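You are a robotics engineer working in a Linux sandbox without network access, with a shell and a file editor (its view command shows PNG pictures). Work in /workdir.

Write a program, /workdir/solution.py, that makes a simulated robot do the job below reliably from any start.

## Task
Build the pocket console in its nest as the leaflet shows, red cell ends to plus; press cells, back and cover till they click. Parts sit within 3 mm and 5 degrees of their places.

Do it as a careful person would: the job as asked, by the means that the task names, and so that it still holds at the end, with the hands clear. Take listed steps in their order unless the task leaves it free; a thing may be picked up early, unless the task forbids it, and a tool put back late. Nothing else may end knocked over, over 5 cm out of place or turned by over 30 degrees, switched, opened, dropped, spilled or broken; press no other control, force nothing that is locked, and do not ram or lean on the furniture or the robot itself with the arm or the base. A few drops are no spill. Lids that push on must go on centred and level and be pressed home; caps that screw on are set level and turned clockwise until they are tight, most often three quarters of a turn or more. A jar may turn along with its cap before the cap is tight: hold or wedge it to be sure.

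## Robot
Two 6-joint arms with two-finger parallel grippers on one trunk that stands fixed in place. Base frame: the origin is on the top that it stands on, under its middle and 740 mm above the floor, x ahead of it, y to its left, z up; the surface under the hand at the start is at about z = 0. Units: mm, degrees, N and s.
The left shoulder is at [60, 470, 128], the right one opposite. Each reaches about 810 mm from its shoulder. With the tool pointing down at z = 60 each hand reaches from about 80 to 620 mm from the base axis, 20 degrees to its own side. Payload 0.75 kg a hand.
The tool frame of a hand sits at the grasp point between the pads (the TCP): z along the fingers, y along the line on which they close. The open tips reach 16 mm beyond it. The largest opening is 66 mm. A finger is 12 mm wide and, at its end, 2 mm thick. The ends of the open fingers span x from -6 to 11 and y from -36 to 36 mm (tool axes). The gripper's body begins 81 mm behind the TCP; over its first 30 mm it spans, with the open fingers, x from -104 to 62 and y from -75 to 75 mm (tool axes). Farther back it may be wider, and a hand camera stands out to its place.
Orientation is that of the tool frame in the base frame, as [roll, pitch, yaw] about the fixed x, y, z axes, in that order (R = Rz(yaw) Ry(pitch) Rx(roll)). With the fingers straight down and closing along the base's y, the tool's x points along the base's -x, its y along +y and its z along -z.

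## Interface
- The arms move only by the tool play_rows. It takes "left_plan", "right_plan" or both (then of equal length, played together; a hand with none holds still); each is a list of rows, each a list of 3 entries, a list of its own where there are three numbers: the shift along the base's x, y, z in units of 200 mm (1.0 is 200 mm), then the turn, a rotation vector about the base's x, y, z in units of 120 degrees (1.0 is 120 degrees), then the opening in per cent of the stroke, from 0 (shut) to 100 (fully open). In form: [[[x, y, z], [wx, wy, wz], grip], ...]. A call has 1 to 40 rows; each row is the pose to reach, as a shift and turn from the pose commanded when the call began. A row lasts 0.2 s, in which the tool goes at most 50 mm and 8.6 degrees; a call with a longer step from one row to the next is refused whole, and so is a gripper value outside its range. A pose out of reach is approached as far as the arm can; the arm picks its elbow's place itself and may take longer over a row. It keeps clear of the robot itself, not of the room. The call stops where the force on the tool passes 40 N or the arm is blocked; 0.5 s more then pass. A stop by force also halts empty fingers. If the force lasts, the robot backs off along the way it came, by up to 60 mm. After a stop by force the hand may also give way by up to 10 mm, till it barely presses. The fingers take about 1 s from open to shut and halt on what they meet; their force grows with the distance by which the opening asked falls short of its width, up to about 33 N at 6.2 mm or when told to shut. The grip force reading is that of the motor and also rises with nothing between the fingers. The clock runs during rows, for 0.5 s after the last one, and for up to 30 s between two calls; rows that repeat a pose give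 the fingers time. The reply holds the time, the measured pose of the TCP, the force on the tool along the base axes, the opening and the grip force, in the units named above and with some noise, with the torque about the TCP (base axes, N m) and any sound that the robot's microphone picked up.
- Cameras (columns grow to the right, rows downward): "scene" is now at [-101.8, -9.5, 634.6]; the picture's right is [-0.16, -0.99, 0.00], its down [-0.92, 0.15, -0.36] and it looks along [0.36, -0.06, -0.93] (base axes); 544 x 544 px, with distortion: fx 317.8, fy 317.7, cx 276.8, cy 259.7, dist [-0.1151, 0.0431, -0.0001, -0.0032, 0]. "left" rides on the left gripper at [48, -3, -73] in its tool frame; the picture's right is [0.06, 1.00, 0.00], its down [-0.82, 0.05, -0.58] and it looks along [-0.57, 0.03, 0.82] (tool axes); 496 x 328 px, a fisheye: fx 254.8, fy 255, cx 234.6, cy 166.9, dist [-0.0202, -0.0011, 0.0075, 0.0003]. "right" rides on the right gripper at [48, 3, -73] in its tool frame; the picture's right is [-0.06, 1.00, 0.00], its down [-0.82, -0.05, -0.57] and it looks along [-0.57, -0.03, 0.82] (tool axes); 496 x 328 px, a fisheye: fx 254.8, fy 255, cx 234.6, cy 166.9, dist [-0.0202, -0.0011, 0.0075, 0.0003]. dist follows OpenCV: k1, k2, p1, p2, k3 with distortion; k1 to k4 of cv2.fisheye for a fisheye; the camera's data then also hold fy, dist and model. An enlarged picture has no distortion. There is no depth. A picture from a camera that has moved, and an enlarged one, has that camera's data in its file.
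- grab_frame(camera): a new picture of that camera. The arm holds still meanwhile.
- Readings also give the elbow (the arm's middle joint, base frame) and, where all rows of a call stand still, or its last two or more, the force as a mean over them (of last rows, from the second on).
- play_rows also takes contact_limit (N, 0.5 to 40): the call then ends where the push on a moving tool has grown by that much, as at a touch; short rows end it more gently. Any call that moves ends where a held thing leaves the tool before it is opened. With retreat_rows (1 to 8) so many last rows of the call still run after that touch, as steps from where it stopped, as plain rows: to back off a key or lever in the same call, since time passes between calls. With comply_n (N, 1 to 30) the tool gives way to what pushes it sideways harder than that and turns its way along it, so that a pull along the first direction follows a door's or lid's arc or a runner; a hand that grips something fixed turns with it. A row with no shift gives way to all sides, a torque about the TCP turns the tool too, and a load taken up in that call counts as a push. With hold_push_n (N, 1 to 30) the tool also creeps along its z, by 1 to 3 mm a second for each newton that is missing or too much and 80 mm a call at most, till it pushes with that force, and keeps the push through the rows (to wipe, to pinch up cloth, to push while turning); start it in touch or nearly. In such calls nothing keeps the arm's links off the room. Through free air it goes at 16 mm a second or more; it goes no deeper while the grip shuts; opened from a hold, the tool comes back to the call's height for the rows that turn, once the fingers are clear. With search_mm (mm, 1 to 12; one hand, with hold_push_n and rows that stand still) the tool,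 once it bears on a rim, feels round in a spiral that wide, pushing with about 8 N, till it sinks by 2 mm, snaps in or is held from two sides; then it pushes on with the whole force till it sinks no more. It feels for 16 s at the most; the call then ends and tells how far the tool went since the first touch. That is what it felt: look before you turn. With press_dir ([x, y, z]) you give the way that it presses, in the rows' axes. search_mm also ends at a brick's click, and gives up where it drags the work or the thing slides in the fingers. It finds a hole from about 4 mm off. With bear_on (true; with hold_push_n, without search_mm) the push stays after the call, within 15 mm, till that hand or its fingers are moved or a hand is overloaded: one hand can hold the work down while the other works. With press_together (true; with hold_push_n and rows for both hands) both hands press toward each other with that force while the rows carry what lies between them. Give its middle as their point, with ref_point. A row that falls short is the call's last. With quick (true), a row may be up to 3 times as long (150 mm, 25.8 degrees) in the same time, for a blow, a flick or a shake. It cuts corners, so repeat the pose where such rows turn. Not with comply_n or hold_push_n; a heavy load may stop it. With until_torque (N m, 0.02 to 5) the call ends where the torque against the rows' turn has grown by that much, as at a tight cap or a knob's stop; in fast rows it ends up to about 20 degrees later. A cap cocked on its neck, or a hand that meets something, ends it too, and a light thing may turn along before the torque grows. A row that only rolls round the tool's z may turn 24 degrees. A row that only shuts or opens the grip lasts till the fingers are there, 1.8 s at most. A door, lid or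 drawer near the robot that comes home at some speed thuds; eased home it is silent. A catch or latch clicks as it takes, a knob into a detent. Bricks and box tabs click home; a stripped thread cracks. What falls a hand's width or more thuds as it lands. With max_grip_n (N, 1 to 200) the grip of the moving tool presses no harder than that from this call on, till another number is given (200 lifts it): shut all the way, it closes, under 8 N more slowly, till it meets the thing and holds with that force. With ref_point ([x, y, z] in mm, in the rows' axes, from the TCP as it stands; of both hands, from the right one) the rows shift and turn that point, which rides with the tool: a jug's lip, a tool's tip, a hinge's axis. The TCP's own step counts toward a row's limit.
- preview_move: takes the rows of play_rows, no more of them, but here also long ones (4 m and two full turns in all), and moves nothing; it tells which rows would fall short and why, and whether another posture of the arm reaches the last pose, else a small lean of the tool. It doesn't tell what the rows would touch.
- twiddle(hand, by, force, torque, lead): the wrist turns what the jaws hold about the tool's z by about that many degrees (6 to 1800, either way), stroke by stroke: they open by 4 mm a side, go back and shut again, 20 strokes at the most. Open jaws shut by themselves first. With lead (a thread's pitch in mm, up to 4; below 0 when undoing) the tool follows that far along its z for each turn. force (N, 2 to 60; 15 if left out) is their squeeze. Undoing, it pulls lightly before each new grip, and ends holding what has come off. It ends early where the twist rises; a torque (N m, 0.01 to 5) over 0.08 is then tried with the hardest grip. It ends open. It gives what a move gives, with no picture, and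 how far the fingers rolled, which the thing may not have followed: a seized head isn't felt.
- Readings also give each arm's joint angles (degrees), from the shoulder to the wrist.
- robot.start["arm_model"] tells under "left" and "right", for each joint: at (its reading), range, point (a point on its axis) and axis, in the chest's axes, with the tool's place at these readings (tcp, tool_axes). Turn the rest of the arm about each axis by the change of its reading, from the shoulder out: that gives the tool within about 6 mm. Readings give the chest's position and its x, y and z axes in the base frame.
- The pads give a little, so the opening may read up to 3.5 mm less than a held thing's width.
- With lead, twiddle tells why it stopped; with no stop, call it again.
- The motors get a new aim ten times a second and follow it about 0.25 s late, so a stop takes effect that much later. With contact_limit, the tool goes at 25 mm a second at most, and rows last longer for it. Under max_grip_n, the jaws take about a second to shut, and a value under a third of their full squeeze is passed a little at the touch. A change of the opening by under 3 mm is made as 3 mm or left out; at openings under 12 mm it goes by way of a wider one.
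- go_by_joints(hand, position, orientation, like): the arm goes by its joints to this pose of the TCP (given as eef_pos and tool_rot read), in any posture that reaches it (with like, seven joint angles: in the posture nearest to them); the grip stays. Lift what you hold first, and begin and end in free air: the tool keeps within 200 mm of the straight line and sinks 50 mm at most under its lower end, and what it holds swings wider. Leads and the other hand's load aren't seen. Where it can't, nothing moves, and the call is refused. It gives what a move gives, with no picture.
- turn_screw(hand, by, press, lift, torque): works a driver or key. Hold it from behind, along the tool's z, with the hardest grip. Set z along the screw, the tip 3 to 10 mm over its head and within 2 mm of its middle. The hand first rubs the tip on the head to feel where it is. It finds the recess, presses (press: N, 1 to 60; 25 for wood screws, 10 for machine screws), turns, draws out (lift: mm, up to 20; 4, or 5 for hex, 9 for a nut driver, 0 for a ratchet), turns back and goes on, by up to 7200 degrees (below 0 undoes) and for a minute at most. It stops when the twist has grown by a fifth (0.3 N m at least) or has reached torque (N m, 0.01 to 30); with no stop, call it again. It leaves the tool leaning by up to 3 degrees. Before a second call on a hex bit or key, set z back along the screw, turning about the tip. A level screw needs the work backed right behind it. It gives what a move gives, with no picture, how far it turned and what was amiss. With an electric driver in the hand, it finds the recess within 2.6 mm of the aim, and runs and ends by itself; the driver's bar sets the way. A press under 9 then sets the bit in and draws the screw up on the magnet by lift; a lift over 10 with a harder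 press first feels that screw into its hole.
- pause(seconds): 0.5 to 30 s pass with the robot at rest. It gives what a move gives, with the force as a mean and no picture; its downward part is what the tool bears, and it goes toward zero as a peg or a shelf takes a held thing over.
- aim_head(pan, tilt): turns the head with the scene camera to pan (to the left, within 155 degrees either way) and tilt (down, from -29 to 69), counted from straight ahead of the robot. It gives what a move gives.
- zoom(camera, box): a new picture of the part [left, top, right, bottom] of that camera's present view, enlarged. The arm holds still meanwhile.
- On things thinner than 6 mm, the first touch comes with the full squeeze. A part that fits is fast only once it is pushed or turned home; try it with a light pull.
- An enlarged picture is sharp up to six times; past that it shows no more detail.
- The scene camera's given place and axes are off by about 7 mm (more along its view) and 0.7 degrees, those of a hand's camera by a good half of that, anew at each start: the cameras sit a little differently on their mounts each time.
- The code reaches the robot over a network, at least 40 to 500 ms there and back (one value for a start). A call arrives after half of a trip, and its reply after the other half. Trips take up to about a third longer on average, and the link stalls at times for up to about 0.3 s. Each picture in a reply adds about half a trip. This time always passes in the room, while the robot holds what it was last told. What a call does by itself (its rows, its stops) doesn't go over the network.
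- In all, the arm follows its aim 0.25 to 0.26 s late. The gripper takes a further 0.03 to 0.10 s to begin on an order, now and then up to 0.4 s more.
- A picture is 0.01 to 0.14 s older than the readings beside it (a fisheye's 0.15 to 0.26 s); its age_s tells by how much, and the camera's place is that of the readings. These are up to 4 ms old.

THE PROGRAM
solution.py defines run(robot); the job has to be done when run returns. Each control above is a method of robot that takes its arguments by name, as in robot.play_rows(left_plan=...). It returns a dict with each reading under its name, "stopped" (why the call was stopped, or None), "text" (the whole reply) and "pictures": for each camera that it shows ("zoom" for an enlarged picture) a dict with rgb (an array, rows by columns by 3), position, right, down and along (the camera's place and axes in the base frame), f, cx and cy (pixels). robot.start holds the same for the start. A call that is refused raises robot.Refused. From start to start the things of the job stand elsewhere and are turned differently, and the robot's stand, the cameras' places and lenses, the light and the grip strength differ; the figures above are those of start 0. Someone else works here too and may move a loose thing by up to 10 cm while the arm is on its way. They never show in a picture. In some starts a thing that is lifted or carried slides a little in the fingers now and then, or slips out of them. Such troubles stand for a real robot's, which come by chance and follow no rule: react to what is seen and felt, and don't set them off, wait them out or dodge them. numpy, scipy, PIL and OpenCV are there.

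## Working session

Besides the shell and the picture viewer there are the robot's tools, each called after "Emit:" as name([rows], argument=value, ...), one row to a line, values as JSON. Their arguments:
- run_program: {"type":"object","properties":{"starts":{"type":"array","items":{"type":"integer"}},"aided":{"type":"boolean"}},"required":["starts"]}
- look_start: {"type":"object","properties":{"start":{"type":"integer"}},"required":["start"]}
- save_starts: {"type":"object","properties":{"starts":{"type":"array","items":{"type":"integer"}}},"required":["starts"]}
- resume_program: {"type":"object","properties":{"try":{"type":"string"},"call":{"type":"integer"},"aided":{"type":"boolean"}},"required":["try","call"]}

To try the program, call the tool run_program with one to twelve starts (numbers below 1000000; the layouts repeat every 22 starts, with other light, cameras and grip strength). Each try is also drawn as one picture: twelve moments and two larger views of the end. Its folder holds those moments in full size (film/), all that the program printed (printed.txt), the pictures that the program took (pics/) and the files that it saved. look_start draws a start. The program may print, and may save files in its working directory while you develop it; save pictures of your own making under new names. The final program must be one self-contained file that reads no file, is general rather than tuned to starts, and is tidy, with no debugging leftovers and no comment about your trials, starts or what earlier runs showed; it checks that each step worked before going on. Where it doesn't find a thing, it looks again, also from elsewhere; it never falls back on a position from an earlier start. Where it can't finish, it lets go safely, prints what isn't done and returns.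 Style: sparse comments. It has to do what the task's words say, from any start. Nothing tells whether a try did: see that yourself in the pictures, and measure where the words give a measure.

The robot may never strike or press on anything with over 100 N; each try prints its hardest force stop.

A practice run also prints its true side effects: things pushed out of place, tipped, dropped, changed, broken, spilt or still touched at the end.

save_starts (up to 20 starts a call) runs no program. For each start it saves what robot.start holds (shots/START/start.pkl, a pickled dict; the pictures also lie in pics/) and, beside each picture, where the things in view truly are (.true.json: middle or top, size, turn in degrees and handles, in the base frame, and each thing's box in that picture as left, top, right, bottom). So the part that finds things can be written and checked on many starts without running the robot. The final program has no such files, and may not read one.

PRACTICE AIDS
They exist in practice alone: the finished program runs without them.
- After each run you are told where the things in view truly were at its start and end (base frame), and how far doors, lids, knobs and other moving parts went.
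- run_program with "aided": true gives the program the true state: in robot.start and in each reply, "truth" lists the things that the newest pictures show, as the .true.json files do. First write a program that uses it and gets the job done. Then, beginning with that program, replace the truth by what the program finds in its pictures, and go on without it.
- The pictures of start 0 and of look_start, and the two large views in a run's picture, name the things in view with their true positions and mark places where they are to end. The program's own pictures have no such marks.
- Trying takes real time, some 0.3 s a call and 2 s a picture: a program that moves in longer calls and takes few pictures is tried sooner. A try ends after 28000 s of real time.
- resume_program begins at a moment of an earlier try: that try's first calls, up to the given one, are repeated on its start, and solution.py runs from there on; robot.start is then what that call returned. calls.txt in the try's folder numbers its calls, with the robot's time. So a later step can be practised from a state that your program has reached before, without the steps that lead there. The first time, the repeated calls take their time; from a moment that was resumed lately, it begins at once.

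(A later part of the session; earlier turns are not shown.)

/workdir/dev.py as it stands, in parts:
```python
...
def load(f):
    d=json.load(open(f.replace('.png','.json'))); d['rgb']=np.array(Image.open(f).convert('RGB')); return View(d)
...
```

```bash
cd /workdir && cat src/e_models.py src/e_pose.py; cat exp/log.py exp/e1.py; cat lg.sh build.sh
```

```text
# ---------------------------------------------------------------- the kit
# Frames: x away from the robot, y to its left, z up, each part as it lies in the finished console.

MAT, TAN, PURPLE, STEEL, IVORY = (120, 165, 148), (205, 192, 168), (140, 95, 195), (170, 174, 184), (215, 212, 202)
ORANGE, TEAL, RED, GREEN = (225, 120, 52), (30, 140, 145), (205, 55, 55), (35, 115, 62)
WHITE, GREY, SLATE, DARK, BLACK = (215, 217, 222), (160, 163, 170), (92, 96, 110), (62, 62, 68), (46, 46, 50)
SIGNS = (-1, 1)
FLOOR, WALL = 22.0, 31.75


def face_shape():
    cuts = [slab(0, 0, 33.2, 44.2, 19.9, FLOOR), disc(9, 42, 5.55, 19, FLOOR + 0.02), disc(1, 57, 5.55, 19, FLOOR + 0.02),
            slab(-3, -50, 21.9, 7.9, 19, FLOOR), slab(-3, -50, 7.9, 21.9, 19, FLOOR)]
    solids = [slab(0, 0, 58, 144, 20, FLOOR, PURPLE, holes=cuts),
              slab(0, 0, 33.2, 44.2, 19.1, 19.2, (160, 168, 162), traced=False),
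              block(-29, -27.15, -72, 72, FLOOR, WALL, PURPLE), block(27.15, 29, -40.5, 40.5, FLOOR, WALL, PURPLE),
              disc(-16, 47, 10.2, FLOOR, 24.45, PURPLE, holes=[disc(-16, 47, 9.33, FLOOR, 24.45)])]
    solids += [disc(x, y, 7.37, FLOOR - 0.03, FLOOR + 0.04, paint, holes=[disc(x, y, 5.55, 20, 23, traced=False)])
               for x, y, paint in ((9, 42, (55, 165, 175)), (1, 57, ORANGE))]
    solids += [slab(-20.5 + 3 * i, 47, 1.2, 11.1, FLOOR - 0.03, FLOOR + 0.04, DARK) for i in range(4)]
    for x, y in ((19.5, 30), (-19.1, -32)):
        solids += [disc(x, y, 2.9, FLOOR, 32, PURPLE), disc(x, y, 1.5, 32, 35.2, PURPLE),
                   disc(x, y, 1.5, 35.2, 36.9, PURPLE, r1=0.45)]
    for b in SIGNS:
        solids += [block(-27.15, 29, b * 70.15, b * 72, FLOOR, WALL, PURPLE),
                   block(27.15, 29, b * 63.5, b * 70.15, FLOOR, WALL, PURPLE),
                   block(21.8, 23, b * 42, b * 62, FLOOR, 25.5, PURPLE),
                   disc(17, b * 66, 2.15, FLOOR, 32, PURPLE), disc(-21, b * 65.7, 2.15, FLOOR, 32, PURPLE)]
        for a in SIGNS:
            solids += [block(a * 20.5, a * 21.7, b * 19.1, b * 25.5, FLOOR, 25.7, PURPLE),
                       block(a * 15, a * 20.5, b * 25.5, b * 26.7, FLOOR, 25.7, PURPLE),
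                       block(a * 25.2, a * 26.9, b * 20, b * 28, FLOOR, 34.4, PURPLE),
                       block(a * 12, a * 20, b * 68.2, b * 69.9, FLOOR, 34.4, PURPLE)]
    return Shape(solids)


def nest_shape():
    clamps = [clamp for s in SIGNS for clamp in (block(s * 30.2, s * 37, -25.9, 25.9, 14.5, 24.3, IVORY),
                                                 block(-19.9, 19.9, s * 73, s * 80, 14.5, 24.3, IVORY))]
    return Shape([slab(0, 0, 94.1, 182.3, 0, 14.5, STEEL)] + clamps)


def tray_shape(x, y, stands):
    solids = [slab(0, 0, 2 * x, 2 * y, 0, 4, TAN), block(x - 3, x + 12, -42, 42, 0, 30, traced=False)]
    for s in SIGNS:
        solids += [block(s * x, s * (x - 2.65), -y, y, 4, 9.9, TAN),
                   block(2.65 - x, x - 2.65, s * y, s * (y - 2.65), 4, 9.9, TAN)]
    return Shape(solids + stands)


def key_tray_shape():
    stands = [(54, -14, 21.7, 21.7), (-2, 56, 15.7, 15.7), (-2, 18, 10.6, 10.6), (-2, -14.4, 10.6, 10.6),
              (-50.6, 34, 9.8, 21.9), (-50.6, -30, 9.8, 21.9), (54, -60, 18, 18), (-2, -58, 10, 25.8)]
    return tray_shape(89.8, 94.8, [slab(*stand, 4, 10, TAN) for stand in stands]
                      + [slab(52, 46, 32, 42, 4, 10, TAN, traced=False)])


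def board_tray_shape():
    cradles = [slab(x, y, 16, 5, 4, 12, TAN, traced=False) for x in (-56, -88) for y in (-61, -31)]
    return tray_shape(124.7, 94.8, cradles)


def speaker_shape():
    return Shape([disc(0, 0, 8.45, 0, 0.6, r1=9, traced=False), disc(0, 0, 9, 0.6, 4), disc(0, 0, 9, 4, 4.7, r1=6),
                  disc(0, 0, 6, 4.7, 8), disc(0, 0, 4.52, 8, 8.05, DARK), disc(0, 0, 7.5, -0.05, 0, BLACK)])


def screen_shape():
    return Shape([slab(0, 0, 39.5, 49.5, 0.1, 7.15, (120, 115, 108)), slab(0, 0, 39.5, 49.5, 7.1, 7.2, WHITE, traced=False),
                  block(-19.75, -8.8, -13.1, 13.1, 7.2, 7.28, (220, 140, 70))])


def round_key_shape(paint):
    return Shape([disc(0, 0, 4, 0, 0.9, paint, r1=4.84), disc(0, 0, 4.84, 0.9, 5.3, paint),
                  disc(0, 0, 6.3, 5.3, 11, paint, holes=[disc(0, 0, 4.35, 8.25, 11)])])


def cross_key_shape():
    return Shape([slab(0, 0, 20.6, 6.9, 0, 5.3, DARK), slab(0, 0, 6.9, 20.6, 0, 5.3, DARK),
                  disc(0, 0, 12.47, 5.3, 10.9, DARK, holes=[disc(0, 0, 9.56, 8, 10.9)])])


def shoulder_key_shape():
    return Shape([block(-1.2, 3.9, -10.6, 10.6, 0, 9.4, GREY), block(-3.85, -1.2, -12.9, 12.9, 0, 9.4, GREY)])


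def oval_pad_shape():
    a = np.linspace(0, np.pi, 17)
    end = np.c_[7.35 * np.cos(a), 7.35 * np.sin(a) + 8.45]
    solids = [prism(np.vstack([end, -end]), 3.2, 6.25, WHITE)]
    for y in (-8.5, 8.5):
        solids += [disc(0, y, 2.16, 6.25, 6.45, DARK), disc(0, y, 3.5, 0, 3.2, WHITE, traced=False)]
    return Shape(solids)


def round_pad_shape():
    dots = [disc(x, y, 2.16, 6.3, 6.5, DARK) for x, y in ((7.5, 0), (0, 7.5), (-7.5, 0), (0, -7.5))]
    return Shape([disc(0, 0, 12.57, 3.5, 5.7, WHITE), disc(0, 0, 12.57, 5.7, 6.3, WHITE, r1=11.97),
                  disc(0, 0, 8.5, 0, 3.5, WHITE, traced=False)] + dots)


def board_shape():
    solids = [slab(0, 0, 48, 134, 0, 1.55, GREEN, holes=[disc(19.5, 30, 2, -1, 1.55), disc(-19.1, -32, 2, -1, 1.55)]),
              slab(4, -48, 14, 14, 1.55, 3.05, BLACK), slab(-4, 44, 15.9, 7.7, 1.55, 3.55, BLACK),
              slab(-18.9, -48, 8.1, 9.3, 1.55, 5.2)] + [disc(x, 58, 3.15, 1.55, 8.1, (25, 35, 70)) for x in (-2, 10)]
    for x in (-13, 13):
        solids += [slab(x, 0, 11, 45.2, 1.55, 2.3, BLACK), block(x - 6.55, x + 6.55, -24.75, -22.55, 9.8, 10.7, RED)]
        for b in SIGNS:
            solids.append(block(x - 6.5, x + 6.5, b * 22.6, b * 24.7, 1.55, 10.6, BLACK))
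            solids += [block(x + a * 5.6, x + a * 7.1, b * 13, b * 19, 1.55, 7.6, BLACK) for a in SIGNS]
    return Shape(solids)


def cell_shape():
    pieces = [disc(0, 0, 5, -21.2, -10.1, RED), disc(0, 0, 5, -10.1, 21.6, DARK), disc(0, 0, 1.8, -22.2, -21.2, traced=False)]
    return Shape([piece.moved(turn(x=-90)) for piece in pieces])


def back_shape():
    cuts = [slab(0, 0, 43, 52, 14.7, 16.6), slab(0, 0, 54.3, 140.3, -1, 14.8, traced=False)]
    return Shape([slab(0, 0, 57.8, 143.8, 0, 16.6, PURPLE, holes=cuts)])


def cover_shape():
    return Shape([slab(0, 0, 46.4, 56.2, 3.5, 7, SLATE), slab(0, 0, 42, 51, 0, 3.5, SLATE, traced=False)])


@lru_cache(maxsize=None)
def jaws(width):
    """Both fingers in the hand's frame, whose origin lies between their ends."""
    solids = []
    for s in SIGNS:
        def cut(x0, x1, y0, y1):
            return [(x, s * (width / 2 + y)) for x, y in ((x0, y0), (x1, y0), (x1, y1), (x0, y1))]
        waist = cut(-19.3, 13.1, 3.95, 19.5)
        solids += [prism(waist, -40, 0, BLACK, cut(-5.04, 5.04, -0.13, 1.45)),
                   prism(cut(-27, 18, 6.2, 24), -62, -40, BLACK, waist, traced=False),
                   prism(cut(10, 27, 6, 24), -68, -54, BLACK, cut(10, 25, 5.5, 23), traced=False)]
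    shape = Shape(solids)
    outer = shape.edges[:, :2, 2].max(1) > -39
    shape.edges, shape.hollow = shape.edges[outer], shape.hollow[outer]
    return shape


def skin(solid, pitch, part=1.0):
    """Points all over a solid's sides, from its high end over the given part of its length."""
    length, points = np.linalg.norm(solid.high - solid.low, axis=1).max() * part, []
    for s in np.linspace(0, part, 2 + int(length / pitch)):
        ring = solid.high + s * (solid.low - solid.high)
        for a, b in zip(ring, np.roll(ring, -1, 0)):
            points.append(np.linspace(a, b, 1 + int(np.linalg.norm(b - a) / pitch), endpoint=False))
    return np.vstack(points)


@lru_cache(maxsize=None)
def hand_points(width):
    """The fingers, with the strips that their ends sweep on the way in, and the bulk behind them."""
    fingers = jaws(width).solids
    swept = [block(-5, 5, s * width / 2, s * (width / 2 + 0.1), -12, 0) for s in SIGNS]
    bulk = [block(-108, 58, -75, 75, -127, -96), block(-40, 40, -40, 40, -230, -127),
            slab(0, 0, 42, 42, -25, 0).moved(shift(44, 0, -88) @ turn(y=-35))]
    return (np.vstack([skin(f, 1.3, 0.3) for f in fingers[::3]] + [skin(s, 2.0) for s in swept]
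                      + [skin(f, 5.0) for f in fingers]), np.vstack([skin(b, 18.0) for b in bulk]))


TABLE = Shape([block(-400, 900, -900, 900, -30, 0, MAT, traced=False)]), np.eye(4)
FEET = Shape([prism(circle(60, y, r, 8), z0, z1, traced=False) for y in (-470, 470)
              for r, z0, z1 in ((105, 0, 12.5), (65, 12.5, 80))] + [disc(0, 0, 48, 0, 40, traced=False)]), np.eye(4)
POST_AND_LEAFLET = Shape([disc(0, 0, 34, 40, 600), prism([(318, -330), (600, -330), (600, 330), (318, 330)], 0, 270,
                                                         top=[(390, -330), (600, -330), (600, 330), (390, 330)])]), np.eye(4)


# ---------------------------------------------------------------- how a loose part lies

def attitudes(part):
    """Rotations that cover the ways in which a part can come to rest."""
    found = []
    for tilt in np.arange(0, 181, 15 if part.shape.size < 20 else 90):
        flat = tilt in (0, 180)
        if flat or tilt == 90 or part.axis == 2 or part.turns == 4:
            ways = [0] if flat else np.linspace(0, 360, int(20 * np.sin(np.radians(tilt))) + 1, endpoint=False)
            spins = [0] if part.axis == 2 else np.arange(0, 360 / part.turns, 15 if flat else 90)
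            found += [turn(z=way) @ turn(y=tilt) @ turn(z=spin) for way in ways for spin in spins]
    return found


def meet(eyes, points, prior):
    """The place nearest to the lines from the eyes through the points."""
    across = [np.eye(3) - np.outer(unit(p - eye), unit(p - eye)) for eye, p in zip(eyes, points)]
    return np.linalg.solve(sum(across) + 0.003 * np.eye(3), sum(a @ eye for a, eye in zip(across, eyes)) + 0.003 * prior)


def recognise(views, part, point, around):
    """Finds a part's pose near a point, from views of several sides."""
    shape, eyes, others = part.shape, [view.T[:3, 3] for view in views], [around(view) for view in views]

    def refine(T):
        return fit(views, shape, T, around, 0.13 * shape.size, (3, 3, 3, 12, 12, 12), slack=0.25, count=120)

    for reach, stride in ((7.0, 4), (3.5, 1)):
        ranked = []
        for R in attitudes(part)[::stride]:
            T = shift(*point) @ R @ shift(*-shape.middle)
            slid = [slide(view, shape, T, near, reach, count=60, steps=5) for view, near in zip(views, others)]
            middle = meet(eyes, [apply(S, shape.middle) for S, _ in slid], point)
            ranked.append((sum(evidence for _, evidence in slid), shift(*middle - point) @ T))
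        ranked = [T for _, T in sorted(ranked, key=lambda entry: -entry[0])]
        point = np.median([apply(T, shape.middle) for T in ranked[:5]], 0)
    tried = []
    for T in ranked:
        if len(tried) < 8 and all(np.linalg.norm(gap(other, part.like(T, other))[3:]) > 20 for other in tried):
            tried.append(T)
    best = max(map(refine, tried), key=lambda found: found.evidence)
    if part.turns == 4:
        best = max([best] + [refine(best.T @ turn(z=spin)) for spin in range(10, 90, 10)], key=lambda found: found.evidence)
    return best


import pickle, time
LOG=[]; _P=[]; T00=time.time()
def say(*a):
    _P.append(' '.join(str(np.round(x,2)) if isinstance(x,(float,np.ndarray,np.floating)) else str(x) for x in a)); open('say.txt','a').write(_P[-1]+'\n')
np.set_printoptions(precision=2,suppress=True,linewidth=200,legacy="1.25")
NPIC=[0]; VIEWS={}; NOW=[0.0]; BENCH=[None]
_pic=Eye.picture
def _picture(self,point=None,radius=0.0):
    v=_pic(self,point,radius); NPIC[0]+=1; v.n=NPIC[0]; v.eye=self.name; v.width=getattr(self,'width',0)
    d={k:x for k,x in v.__dict__.items() if k not in('rgb','own','slopes')}; d['hand']=self.T; d['t']=NOW[0]; d['q']=getattr(self,'q',None)
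    d['jpg']=cv2.imencode('.jpg',v.rgb[...,::-1],[cv2.IMWRITE_JPEG_QUALITY,96,cv2.IMWRITE_JPEG_SAMPLING_FACTOR,cv2.IMWRITE_JPEG_SAMPLING_FACTOR_444])[1]
    b=BENCH[0]
    if b: d['world']={t.name:t.T for t in b.fixtures+[p for p in b.parts if b.ground(p) is not None]}
    VIEWS[v.n]=d
    return v
Eye.picture=_picture
_read=Arm.read
def _rd(self,reply):
    _read(self,reply); NOW[0]=reply['time']
    LOG.append(dict(kind='read',arm=self.name,t=reply['time'],q=self.q.copy(),T=self.T if self in self.calibration.slots else None,cmd=getattr(self,'command',None),w=self.width,opening=getattr(self,'opening',66),f=reply[self.name+'_ft_force'],ff=reply[self.name+'_finger_force'],stopped=reply.get('stopped'),truth=reply.get('truth'),
       extra={k:v for k,v in reply.items() if not k.startswith(('stops','left','right','chest','head','pictures','text','truth','time','stopped','arm_model'))}))
    if LOG[-1]['extra'] or reply.get('stopped'): say('     EXTRA',LOG[-1]['extra'],reply.get('stopped'))
    for line in reply.get('text','').split('\n'):
        if any(w in line.lower() for w in ('click','sound','thud','heard')): say('     TEXT',line)
Arm.read=_rd
import traceback
def _short(x):
    if isinstance(x,Fit): return f'Fit({x.score:.2f},{int(x.count)})'
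    if isinstance(x,(Part,Fixture,Eye)): return x.name
    if isinstance(x,np.ndarray) and x.shape==(4,4): return f'<{x[0,3]:.1f} {x[1,3]:.1f} {x[2,3]:.1f} l{lean(x):.0f}>'
    if isinstance(x,np.ndarray): return str(x) if x.size<7 else '..'
    if isinstance(x,(float,np.floating)): return f'{x:.2f}'
    if isinstance(x,(tuple,list)): return '('+' '.join(_short(y) for y in x[:7])+')'
    if isinstance(x,Grip): return f'grip{x.width}/{x.centre[2]}'
    return str(x)[:40]
DEPTH=[0]
def watch(cls,name,args=True):
    f=getattr(cls,name)
    def g(self,*a,**k):
        t0=NOW[0]; n0=len(LOG); DEPTH[0]+=1; r='?'
        try:
            r=f(self,*a,**k); return r
        except Exception as e: r='!! '+str(e); raise
        finally:
            DEPTH[0]-=1; calls=sum(l['kind']=='read' for l in LOG[n0:])
            if name=='fit_in': say('     WALL',round(time.time()-T00),'cpu',round(time.process_time())); dump()
            say(f'{t0:4.0f}+{NOW[0]-t0:<3.0f}#{NPIC[0]:<3}'+' '*DEPTH[0]+name,*([_short(x) for x in a[:args if args is not True else 9]] if args else []),f'[{calls}]','->',r if isinstance(r,str) else _short(r),*([self.left(a[0]),gap(self.T,a[0])[3:].round(1)] if isinstance(self,Arm) else []))
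            LOG.append(dict(kind='call',name=name,t0=t0,t=NOW[0],n0=n0,a=[x for x in a if isinstance(x,np.ndarray)]))
    setattr(cls,name,g)
for n in ('creep','guide','align'): watch(Arm,n,1)
for n in ('study','locate','choose_grasp','resting','pick','set_down','seat','sits','let_go','fit_in','attempt','press','recover','look_round','calibrate'): watch(Builder,n,2)
_lih=Builder.look_in_hand
def _look(self,arm):
    L=arm.load.local.copy(); n0=len(LOG); r=_lih(self,arm); m=shift(*arm.load.shape.middle); say('     in hand',f'#{NPIC[0]}',r,[round(l['score'],2) for l in LOG[n0:] if l['kind']=='fit'],gap(L@m,arm.load.local@m),'at',(arm.load.local@m)[:3,3],'hold z',(arm.hold@m)[2,3],'w',arm.width); return r
Builder.look_in_hand=_look
_fit=fit
def fit(views,shape,T,*a,**k):
    F=_fit(views,shape,T,*a,**k); b=BENCH[0]
    name=([t.name for t in [b.face,b.keys,b.boards]+b.parts if t.shape is shape] or ['other'])[0] if b else '?'
    LOG.append(dict(kind='fit',name=name,views=[getattr(v,'n',0) for v in views],T0=T,T=F.T,score=F.score,count=F.count,t=NOW[0]))
    return F
_obs=Calibration.observe
def _observe(self,eye,fixture,found):
    c=shift(*apply(inv(found.T),found.centre)); d=gap(fixture.T@c,found.T@c); _obs(self,eye,fixture,found)
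    say(f'{NOW[0]:4.0f}    #{NPIC[0]:<3}   obs',eye.name,fixture.name,found.score,int(found.count),d,eye.trim)
Calibration.observe=_observe
_bi=Bench.__init__
def _binit(self,robot):
    _bi(self,robot); BENCH[0]=self
Bench.__init__=_binit
def dump(): pickle.dump(dict(log=LOG,views=VIEWS),open('log.pkl','wb'))
_sits=Builder.sits
def _s(self,arm,part):
    r=_sits(self,arm,part); F=[l for l in LOG if l['kind']=='fit'][-2:]; say('     SITS',part.name,r,self.miss,[round(f['score'],2) for f in F]); return r
Builder.sits=_s
_push=Arm.push
def _p(self,f):
    T=self.T; _push(self,f); say('     push',f,gap(T,self.T),'z',self.T[2,3],'f',np.array(self.reply[self.name+'_ft_force']),self.clicked)
Arm.push=_p
_mv=Arm.move
def _m(self,*poses):
    _mv(self,*poses); LOG.append(dict(kind='move',arm=self.name,t=NOW[0],miss=gap(poses[-1],self.T),T=poses[-1]))
Arm.move=_m
_run=run
def run(robot):
    try: _run(robot)
    except Exception: say(traceback.format_exc()[-1500:]); print('CRASH')
    finally: dump()
import os,re
def _start_no(robot):
    m=re.search(r'start(\d+)|mockrun/(\d+)',os.getcwd())
    if m: return int(m.group(1) or m.group(2))
    for k in range(22):
        try: s=pickle.load(open(f'/workdir/shots/{k}/start.pkl','rb'))
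        except Exception: continue
        if np.allclose(s['pictures']['scene']['position'],robot.start['pictures']['scene']['position']): return k
TRIES=3
def some(robot,names):
    b=Builder(robot); b.busy=b.right
    for f in (b.face,b.keys,b.boards): b.find_fixture(f)
    for p in b.parts:
        if any(n in p.name for n in names):
            try: b.fit_in(p)
            except Trouble as t: say('GAVE UP',p.name,t); print('gave up',p.name,t)
    b.park(b.left); b.park(b.right)
def mapping(robot):
    b=Builder(robot); a=b.right; b.park(a); rng=np.random.default_rng(1); out=[]
    while len(out)<700:
        r,az,z=rng.uniform(90,200),np.radians(rng.uniform(35,105)),rng.choice([rng.uniform(3,30),rng.uniform(30,160)],p=[.7,.3])
        T=shift(60+r*np.cos(az),-470+r*np.sin(az),z)@turn(z=rng.uniform(0,360))@turn(y=rng.uniform(0,50))@turn(z=rng.uniform(0,360))@DOWN
        q=a.solve(T,margin=1)
        if q is None: continue
        d=gap(a.command,a.chain.fk(q)); t=robot.preview_move(right_plan=[[(d[:3]/200).tolist(),(d[3:]/120).tolist(),30]])['text']
        o=dict(q=q,T=T,text=t)
        if len(out)%5==0:
            plan=next(a.batches([a.chain.fk(q)]))[0]; o['steps']=robot.preview_move(**plan)['text']
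        out.append(o)
    pickle.dump(out,open('map.pkl','wb'))
def _run(robot):
    k=_start_no(robot); say('start',k,os.getcwd()); MODES[k](robot)
MODES={17:mapping,5:lambda r:some(r,['board','cell']),8:lambda r:some(r,['cross','shoulder','pad']),7:lambda r:some(r,['back','cover']),13:lambda r:some(r,['cross','shoulder','round pad'])}
#!/bin/sh
# lg.sh run t0 t1 [pattern to drop]
awk -v a=$2 -v b=$3 '{t=$1+0; if ($0 ~ /^ {0,3}[0-9]+[+ ]/) cur=t; if (cur>=a && cur<=b) print}' runs/$1/say.txt | grep -v "${4:-zzzz}" | sed 's/np.float64//g; s/  */ /g' | cut -c1-150
#!/bin/sh
cat src/*.py exp/log.py exp/$1.py > ${2:-solution.py}
```

```bash
cd /workdir && cat > an_map.py <<'E'
import pickle,re,collections,numpy as np
M=pickle.load(open('runs/019_start17/map.pkl','rb'))
print(len(M))
c=collections.Counter(re.sub(r'-?\d+(\.\d+)?','N',m['text']) for m in M)
for k,v in c.most_common(12): print(v,k[:600]); print()
c=collections.Counter(re.sub(r'-?\d+(\.\d+)?','N',m['steps'])[:300] for m in M if 'steps' in m)
for k,v in c.most_common(6): print(v,k[:600]); print()
E
python an_map.py
```

```text
700
269 every row is in reach

226 right hand would fall short: row N (row N: the arm would meet the robot's body; short by N mm and N degrees; no clear posture reaches the last pose from here)

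109 right hand would fall short: row N (row N: the arm would meet the robot's body; short by N mm and N degrees; no clear posture reaches the last pose from here; it does with the tool turned by [N, N, N] degrees about the base axes)

57 right hand would fall short: row N (row N: joint N at its end (N is at the shoulder); short by N mm and N degrees; another posture of the arm reaches the last pose)

15 right hand would fall short: row N (row N: joint N at its end (N is at the shoulder); short by N mm and N degrees; no clear posture reaches the last pose from here; it does with the tool turned by [N, N, N] degrees about the base axes)

14 right hand would fall short: row N (row N: joint N at its end (N is at the shoulder); short by N mm and N degrees; no clear posture reaches the last pose from here)

9 right hand would fall short: row N (row N: the arm would meet the robot's body; short by N mm and N degrees; another posture of the arm reaches the last pose)

1 right hand would fall short: row N (row N: the arm can't take that pose from this posture; short by N mm and N degrees; no clear posture reaches the last pose from here)

55 every row is in reach

13 right hand would fall short: row N, N, N (row N: the arm would meet the robot's body; short by N mm and N degrees; no clear posture reaches the last pose from here)

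9 right hand would fall short: row N (row N: the arm would meet the robot's body; short by N mm and N degrees; no clear posture reaches the last pose from here; it does with the tool turned by [N, N, N] degrees about the base axes)

7 right hand would fall short: row N, N, N, N (row N: the arm would meet the robot's body; short by N mm and N degrees; no clear posture reaches the last pose from here)

6 right hand would fall short: row N, N (row N: the arm would meet the robot's body; short by N mm and N degrees; no clear posture reaches the last pose from here)

6 right hand would fall short: row N, N, N, N, N, N (row N: the arm would meet the robot's body; short by N mm and N degrees; no clear posture reaches the last pose from here)
```

```bash
cd /workdir && ./lg.sh 019_start8 0 420 "obs\|align" | head -150
```

```text
start 8 /workdir/runs/019_start8
 0+18 #9 look_round [4] -> None
 18+32 #17 calibrate right [6] -> None
 18+52 #23 study cross key [ 131.73 -279.18 10.03] [9] -> True
 0+70 #23 locate cross key [13] -> None
 70+0 #23 choose_grasp right cross key [0] -> (grip25/9.4 <0.0 0.5 8.0 l160> 33)
 83+4 #25 creep <128.5 -276.8 18.6 l163> [3] -> None [-0.25 0.36 -0.19] [-0.2 0.4 -0.2]
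 87+5 #25 guide <127.2 -275.7 12.9 l163> [4] -> -0.53 [-0.44 0.16 0.53] [-0.2 0.4 -0. ]
 in hand #26 True [0.3, 0.59, 0.63, 0.63] [ 2.05 -0.1 0.07 0.71 -1.3 -2.2 ] at [ 2.44 -0.07 1.99] hold z 1.92 w 23.6
 94+6 #26 guide <125.4 -276.2 17.7 l163> [4] -> -2.39 [-0.89 -1.29 -2.39] [ 0.7 -0.4 0. ]
 70+32 #26 pick right cross key [15] -> None
 in hand #27 True [0.57, 0.57, 0.58, 0.56] [-0.03 0.04 -0.11 0.75 1.04 5.12] at [ 2.41 -0.04 1.88] hold z 1.92 w 23.6
 in hand #29 True [0.58, 0.57, 0.56, 0.57] [-0.08 -0.01 0.02 -0.68 0.88 -5.25] at [ 2.33 -0.04 1.9 ] hold z 1.92 w 23.6
 111+4 #29 creep <174.4 -81.0 33.1 l159> [3] -> None [-0.38 -0.29 -0.33] [-0.1 0.1 0.1]
 in hand #31 True [0.59, 0.59, 0.56, 0.56] [-0.13 -0.02 0.09 0.62 -0.39 2.83] at [ 2.2 -0.06 1.99] hold z 1.92 w 23.6
 118+4 #31 creep <174.3 -81.1 32.2 l160> [3] -> None [ 0.05 -0.01 0.1 ] [ 0. -0. -0.]
 122+11 #31 guide <174.3 -81.1 24.8 l160> [8] -> 4.55 [-0.24 -2.64 -4.55] [-1.3 0.3 0.1]
 132+7 #31 guide <174.3 -81.1 32.7 l160> [5] -> -0.64 [-0.37 -2.91 -0.64] [-0.2 0. -0.1]
 139+3 #31 creep <174.3 -81.1 33.2 l160> [2] -> None [ 0.59 -0.27 -0.03] [ 0.6 -0.3 -0.1]
 in hand #33 True [0.57, 0.56, 0.58, 0.58] [-0.52 0. 0.65 0.39 1.48 1.48] at [ 1.68 -0.06 2.65] hold z 2.63 w 23.6
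 145+6 #33 creep <174.3 -81.9 32.7 l158> [5] -> None [-0. 0.02 0.01] [ 0.1 0.1 -0.2]
 151+12 #33 guide <174.3 -81.9 25.3 l158> [9] -> 3.83 [-0.51 -2.06 -3.83] [-0.8 0.5 -0. ]
 163+5 #33 guide <174.3 -81.9 33.2 l158> [4] -> -0.42 [-0.15 -0.44 -0.42] [ 0.7 -0.1 -0.2]
 169+0 #33 creep <174.3 -81.9 33.7 l158> [0] -> None [-0.15 -0.44 0.08] [ 0.7 -0.1 -0.2]
 in hand #35 True [0.55, 0.55, 0.56, 0.56] [ 0.43 0.05 -1.08 -0.15 2.29 0.75] at [ 2.11 -0.01 1.57] hold z 1.53 w 23.6
 171+9 #35 creep <174.3 -81.6 31.9 l156> [7] -> None [ 0.19 0.15 -0.5 ] [-0.4 0. 0.3]
 181+9 #35 guide <174.3 -81.6 24.5 l156> [7] -> 5.12 [-0.18 -1.34 -5.12] [-1.1 0.5 0.3]
 190+4 #35 guide <174.3 -81.1 32.4 l156> [3] -> -0.69 [-0.11 -1.27 -0.69] [-0.1 -0.1 0.3]
 194+1 #35 creep <174.3 -81.1 32.9 l156> [1] -> None [ 0.28 -0.61 -0.18] [ 0.1 -0.1 0.2]
 in hand #37 True [0.54, 0.54, 0.54, 0.54] [ 0.05 -0. -0.19 0.33 2.71 1.65] at [ 2.16 -0.01 1.38] hold z 1.33 w 23.6
 198+4 #37 creep <174.6 -80.7 31.8 l153> [3] -> None [ 0.12 -0.05 -0.51] [-0.1 0.2 0.1]
 202+9 #37 guide <174.6 -80.7 24.4 l153> [7] -> 4.74 [ 0.3 -1.48 -4.74] [-2. 0.7 0.4]
 212+4 #37 guide <174.3 -81.0 32.3 l153> [3] -> -0.23 [ 0.33 -1.42 -0.23] [-0.3 0.2 0.2]
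 216+3 #37 creep <174.3 -81.0 32.8 l153> [2] -> None [-0.48 -0.02 -0.24] [ 0.2 0. -0. ]
 in hand #39 True [0.53, 0.51, 0.52, 0.52] [-0.35 0. 0.46 -1. 2.18 -0.56] at [ 1.81 -0.01 1.84] hold z 1.83 w 23.6
 221+5 #39 creep <173.8 -81.7 32.1 l151> [4] -> None [ 0.08 0.09 -0.45] [-0.6 0.3 -0.1]
 227+13 #39 guide <173.8 -81.7 24.7 l151> [10] -> 2.05 [-0.29 -4.1 -4.6 ] [-1.4 0.7 0.2]
 242+5 #39 creep <174.6 -81.2 35.5 l150> [4] -> None [ 0.21 -0.47 0.06] [ 1.4 -0.8 -0.2]
 240+9 #39 let_go right face [6] -> None
 102+147#39 seat right <-3.0 -50.0 16.7 l0> [99] -> None
 249+8 #43 sits right cross key [2] -> False
 SITS cross key False [-2.23 3.34 5.08 0.02 -1.67 -0.18] [0.57, 0.27]
 0+257#43 attempt cross key [129] -> False
 257+0 #43 choose_grasp right cross key [0] -> (grip25/9.4 <-0.5 0.0 8.0 l160> 33)
 268+4 #45 creep <172.6 -79.9 35.7 l160> [3] -> None [-0.31 -0.22 -0.78] [-0.2 0.3 -0.2]
 272+5 #45 guide <170.5 -79.9 30.1 l160> [4] -> 0.02 [ 0.93 0.48 -0.02] [-0.3 0.3 -0.2]
 in hand #46 True [0.49, 0.64, 0.66, 0.66] [ 2. -0.05 -0.08 -0.25 -0.69 -0.19] at [ 4.15 -0.03 1.85] hold z 1.93 w 23.6
 279+6 #46 guide <167.3 -81.2 35.4 l160> [4] -> -0.67 [-0.44 -1.21 -0.67] [ 0.8 -0.7 0.2]
 257+30 #46 pick right cross key [15] -> None
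 in hand #47 True [0.64, 0.64, 0.64, 0.64] [-0.03 0.03 0.09 2.65 0.19 7.34] at [4.11 0. 1.93] hold z 1.93 w 23.6
 in hand #49 True [0.58, 0.56, 0.55, 0.58] [ 0.49 0.01 -1.42 -0.3 2.66 -1.74] at [4.6 0.01 0.52] hold z 0.51 w 23.6
 297+4 #49 creep <173.1 -78.7 32.9 l158> [3] -> None [ 0.09 -0.3 -0.92] [ 0.1 -0.1 -0. ]
 in hand #51 True [0.57, 0.57, 0.57, 0.57] [-0.87 -0.04 1.61 -0.48 -1.08 -0.47] at [ 3.74 -0.03 2.12] hold z 2.12 w 23.6
 301+8 #51 creep <173.1 -80.0 33.0 l159> [5] -> None [ 0.13 -0.06 -0.25] [-0.6 -0.7 -0.7]
 309+11 #51 guide <173.1 -80.0 25.6 l159> [8] -> 4.79 [-0.36 -1.34 -4.79] [-2.4 -0.1 -0.6]
 319+4 #51 guide <173.1 -80.0 33.5 l159> [3] -> -0.19 [ 0.1 -0.4 -0.19] [-0.9 -0.5 -0.6]
 323+0 #51 creep <173.1 -80.0 34.0 l159> [0] -> None [ 0.1 -0.4 0.31] [-0.9 -0.5 -0.6]
 in hand #53 True [0.54, 0.54, 0.55, 0.55] [ 0.06 -0.01 -0.39 -2.18 2.62 -5.87] at [ 3.8 -0.03 1.74] hold z 1.7 w 23.6
 326+7 #53 creep <173.4 -79.9 32.8 l157> [5] -> None [ 0.16 -0.16 -0.72] [ 0.2 -0.3 -0.2]
 333+11 #53 guide <173.4 -79.9 25.4 l157> [8] -> 4.42 [-0.29 -2.75 -4.42] [-2. 0.4 -0.1]
 344+3 #53 guide <173.4 -79.9 33.3 l157> [2] -> -0.21 [-0. -3.19 -0.21] [-0.8 0.1 -0.4]
 346+4 #53 creep <173.4 -79.9 33.8 l157> [3] -> None [ 0.17 -0.26 0.28] [ 0.2 -0.3 -0.2]
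 in hand #55 True [0.55, 0.55, 0.56, 0.56] [ 0.26 0.01 -0.69 1.96 2.57 4.18] at [ 4.05 -0.03 1.05] hold z 1.01 w 23.6
 353+19 #55 creep <173.1 -80.0 32.4 l154> [14] -> None [-0.04 -0.89 -1.14] [-0.2 0.3 0.1]
 372+11 #55 guide <173.1 -80.0 25.0 l154> [8] -> 4.69 [-0.4 -1.35 -4.69] [-1. 0.7 0.1]
 383+4 #55 guide <173.1 -79.5 32.9 l154> [3] -> -0.28 [ 0.57 -0.17 -0.28] [ 0.4 0.1 -0.1]
 387+0 #55 creep <173.1 -79.5 33.4 l154> [0] -> None [ 0.57 -0.17 0.22] [ 0.4 0.1 -0.1]
 in hand #57 True [0.53, 0.54, 0.53, 0.53] [-0.1 -0. -0.07 -0.07 2.33 1.2 ] at [ 3.96 -0.03 0.98] hold z 0.96 w 23.6
 389+11 #57 creep <173.3 -79.2 32.4 l152> [8] -> None [-0.16 0.04 -0.16] [ 0.4 -0. 0.1]
 400+12 #57 guide <173.3 -79.2 25.0 l152> [9] -> 3.47 [ 1.59 -1.83 -4.96] [-0.6 0.4 0.2]
 412+4 #57 guide <173.0 -79.6 32.9 l152> [3] -> -0.61 [ 1.32 -0.61 -1.05] [ 1. -0.2 0. ]
 416+4 #57 creep <173.0 -79.6 33.4 l152> [3] -> None [-0.25 0.24 0.06] [ 0.3 -0.1 0.2]
 in hand #59 True [0.51, 0.54, 0.51, 0.53] [ 0.63 0.12 -1.33 0.17 2.57 0.27] at [ 4.59 0.09 -0.35] hold z -0.39 w 23.6
 287+167#61 seat right <-3.0 -50.0 16.7 l0> [114] -> !! the cross key is not made out in the hand
 257+197#61 attempt cross key [129] -> !! the cross key is not made out in the hand
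 0+760#92 fit_in cross key [440] -> !! the cross key is not made out in the hand
GAVE UP cross key the cross key is not made out in the hand
```

```bash
cd /workdir && cat dev2.py | head -120; ls runs/019_start8 runs/019_start8/film | head -40
```

```text
import pickle,json,glob,sys,os,time
src=''.join(open(f).read() for f in sorted(glob.glob('/workdir/src/*.py')))
open('/workdir/_all.py','w').write(src)
_d=open('/workdir/dev.py').read()
exec(compile(src,'/workdir/_all.py','exec'))
exec(_d[_d.index('def start(s)'):])
_l=open('/workdir/exp/lib0.py').read(); exec(_l[_l.index('def pack('):_l.index('def jump(')])
np.set_printoptions(precision=2,suppress=True,linewidth=200)
def truth(s):
    th={}
    for f in sorted(glob.glob(f'/workdir/shots/{s}/pics/*.true.json')):
        for t in json.load(open(f))['things']: th.setdefault((t['name'],tuple(round(c) for c in t.get('centre',[0]))),t)
    return list(th.values())
class Fx: pass
NAMES={'orange key':'round orange keycap','teal key':'round teal keycap','cross key':'cross keycap','speaker':'small speaker'}
PARTS={p.name:p for p in parts_list(Fx(),Fx(),Fx())}
SHAPES={'face':face_shape(),'key tray':key_tray_shape(),'board tray':board_tray_shape(),**{n:p.shape for n,p in PARTS.items()}}
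NEST=nest_shape()
def runlog(d):
    d=d if os.path.isdir(d) else '/workdir/runs/'+d
    return pickle.load(open(d+'/log.pkl','rb'))
def getview(L,n):
    d=L['views'][n]; v=View.__new__(View); v.__dict__.update(d); v.slopes={}; v.rgb=cv2.imdecode(d['jpg'],1)[...,::-1].copy()
    v.own=[] if d['eye']=='scene' else [(jaws(round(2*d['width'])/2),d['hand'])]
    return v
def world(v,*without):
    W=getattr(v,'world',{}); return [TABLE,FEET]+([(NEST,W['face'])] if 'face' in W else [])+[(SHAPES[n],T) for n,T in W.items() if n not in without]+v.own
def show(run,ns,names=None,size=300,cols=5,gain=1.3,fits=True,count=250):
    L=runlog(run) if isinstance(run,str) else run; ims=[]
    for n in ns:
        v=getview(L,n); F=[l for l in L['log'] if l['kind']=='fit' and n in l['views'] and l['name'] in SHAPES]
        k=size/v.size[0]; t=str(n)
        if F and fits:
            f=max(F,key=lambda l:l['score']); im=overlay(v,[(SHAPES[f['name']],f['T'])],world(v,f['name']),k=k,count=count,gain=gain); t+=f" {f['name'][:12]} {f['score']:.2f}"
        else: im=overlay(v,[],k=k,gain=gain)
        ims.append(label(im,t))
    return ims
def out(ims,cols=5):
    if os.path.exists('v/a.png'): os.remove('v/a.png')
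    savepng('v/a.png',grid_im(ims,cols))
def trace(run,t0,t1,ref=None):
    L=runlog(run) if isinstance(run,str) else run; R=[l for l in L['log'] if l['kind']=='read' and t0<=l['t']<=t1]
    T0=R[0]['T']; C0=R[0]['cmd']; ref=T0[:3,3] if ref is None else np.array(ref)
    for l in R: print('%.0f'%l['t'],'at',l['T'][:3,3]-ref,'cmd',(l['cmd']@TIP)[:3,3]-(C0@TIP)[:3,3]+T0[:3,3]-ref,'rot',gap(T0,l['T'])[3:].round(1),'f',np.round(l['f']).astype(int),l['w'],l['ff'])
def crop(v,c,r,size=300,gain=1.4):
    c=np.array(c,float); k=size/(2*r); M=np.array([[k,0,size/2-k*c[0]],[0,k,size/2-k*c[1]]]); im=cv2.warpAffine(v.rgb,M,(size,size),flags=cv2.INTER_CUBIC)
    return np.clip(255*(im/255.)**(1/gain),0,255).astype(np.uint8)
def trace2(run,t0,t1,ref,s=0,arm='right'):
    L=runlog(run) if isinstance(run,str) else run; ch=chain(start(s),arm); R=[l for l in L['log'] if l['kind']=='read' and l['arm']==arm and t0<=l['t']<=t1]; T0=R[0]['T']
    K=np.array([130.,130,227,78,100,20])
    for l in R:
        q=l['q']; T,J=ch.forward(q); J[:3]+=np.radians(np.cross(J[3:].T,T[:3,:3]@TIP[:3,3]).T); r=np.linalg.norm((T[:3,3]-ch.point[1])[:2])
        lag=ch.ik(l['cmd'],q)-q-[0,-.5-.0015*r,-.3,0,.02,0]
        print('%.0f'%l['t'],l['T'][:3,3]-ref,'lag',lag[:5],'rot',gap(T0,l['T'])[3:].round(1),'f',np.round(l['f']).astype(int),l['w'],l['ff'])
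runs/019_start8:
calls.txt
film
film.png
log.pkl
pics
printed.txt
say.txt
solution.py

runs/019_start8/film:
00_0s.png
01_31s.png
02_107s.png
03_167s.png
04_257s.png
05_392s.png
06_597s.png
07_735s.png
08_904s.png
09_1113s.png
10_1454s.png
11_1675s.png
```

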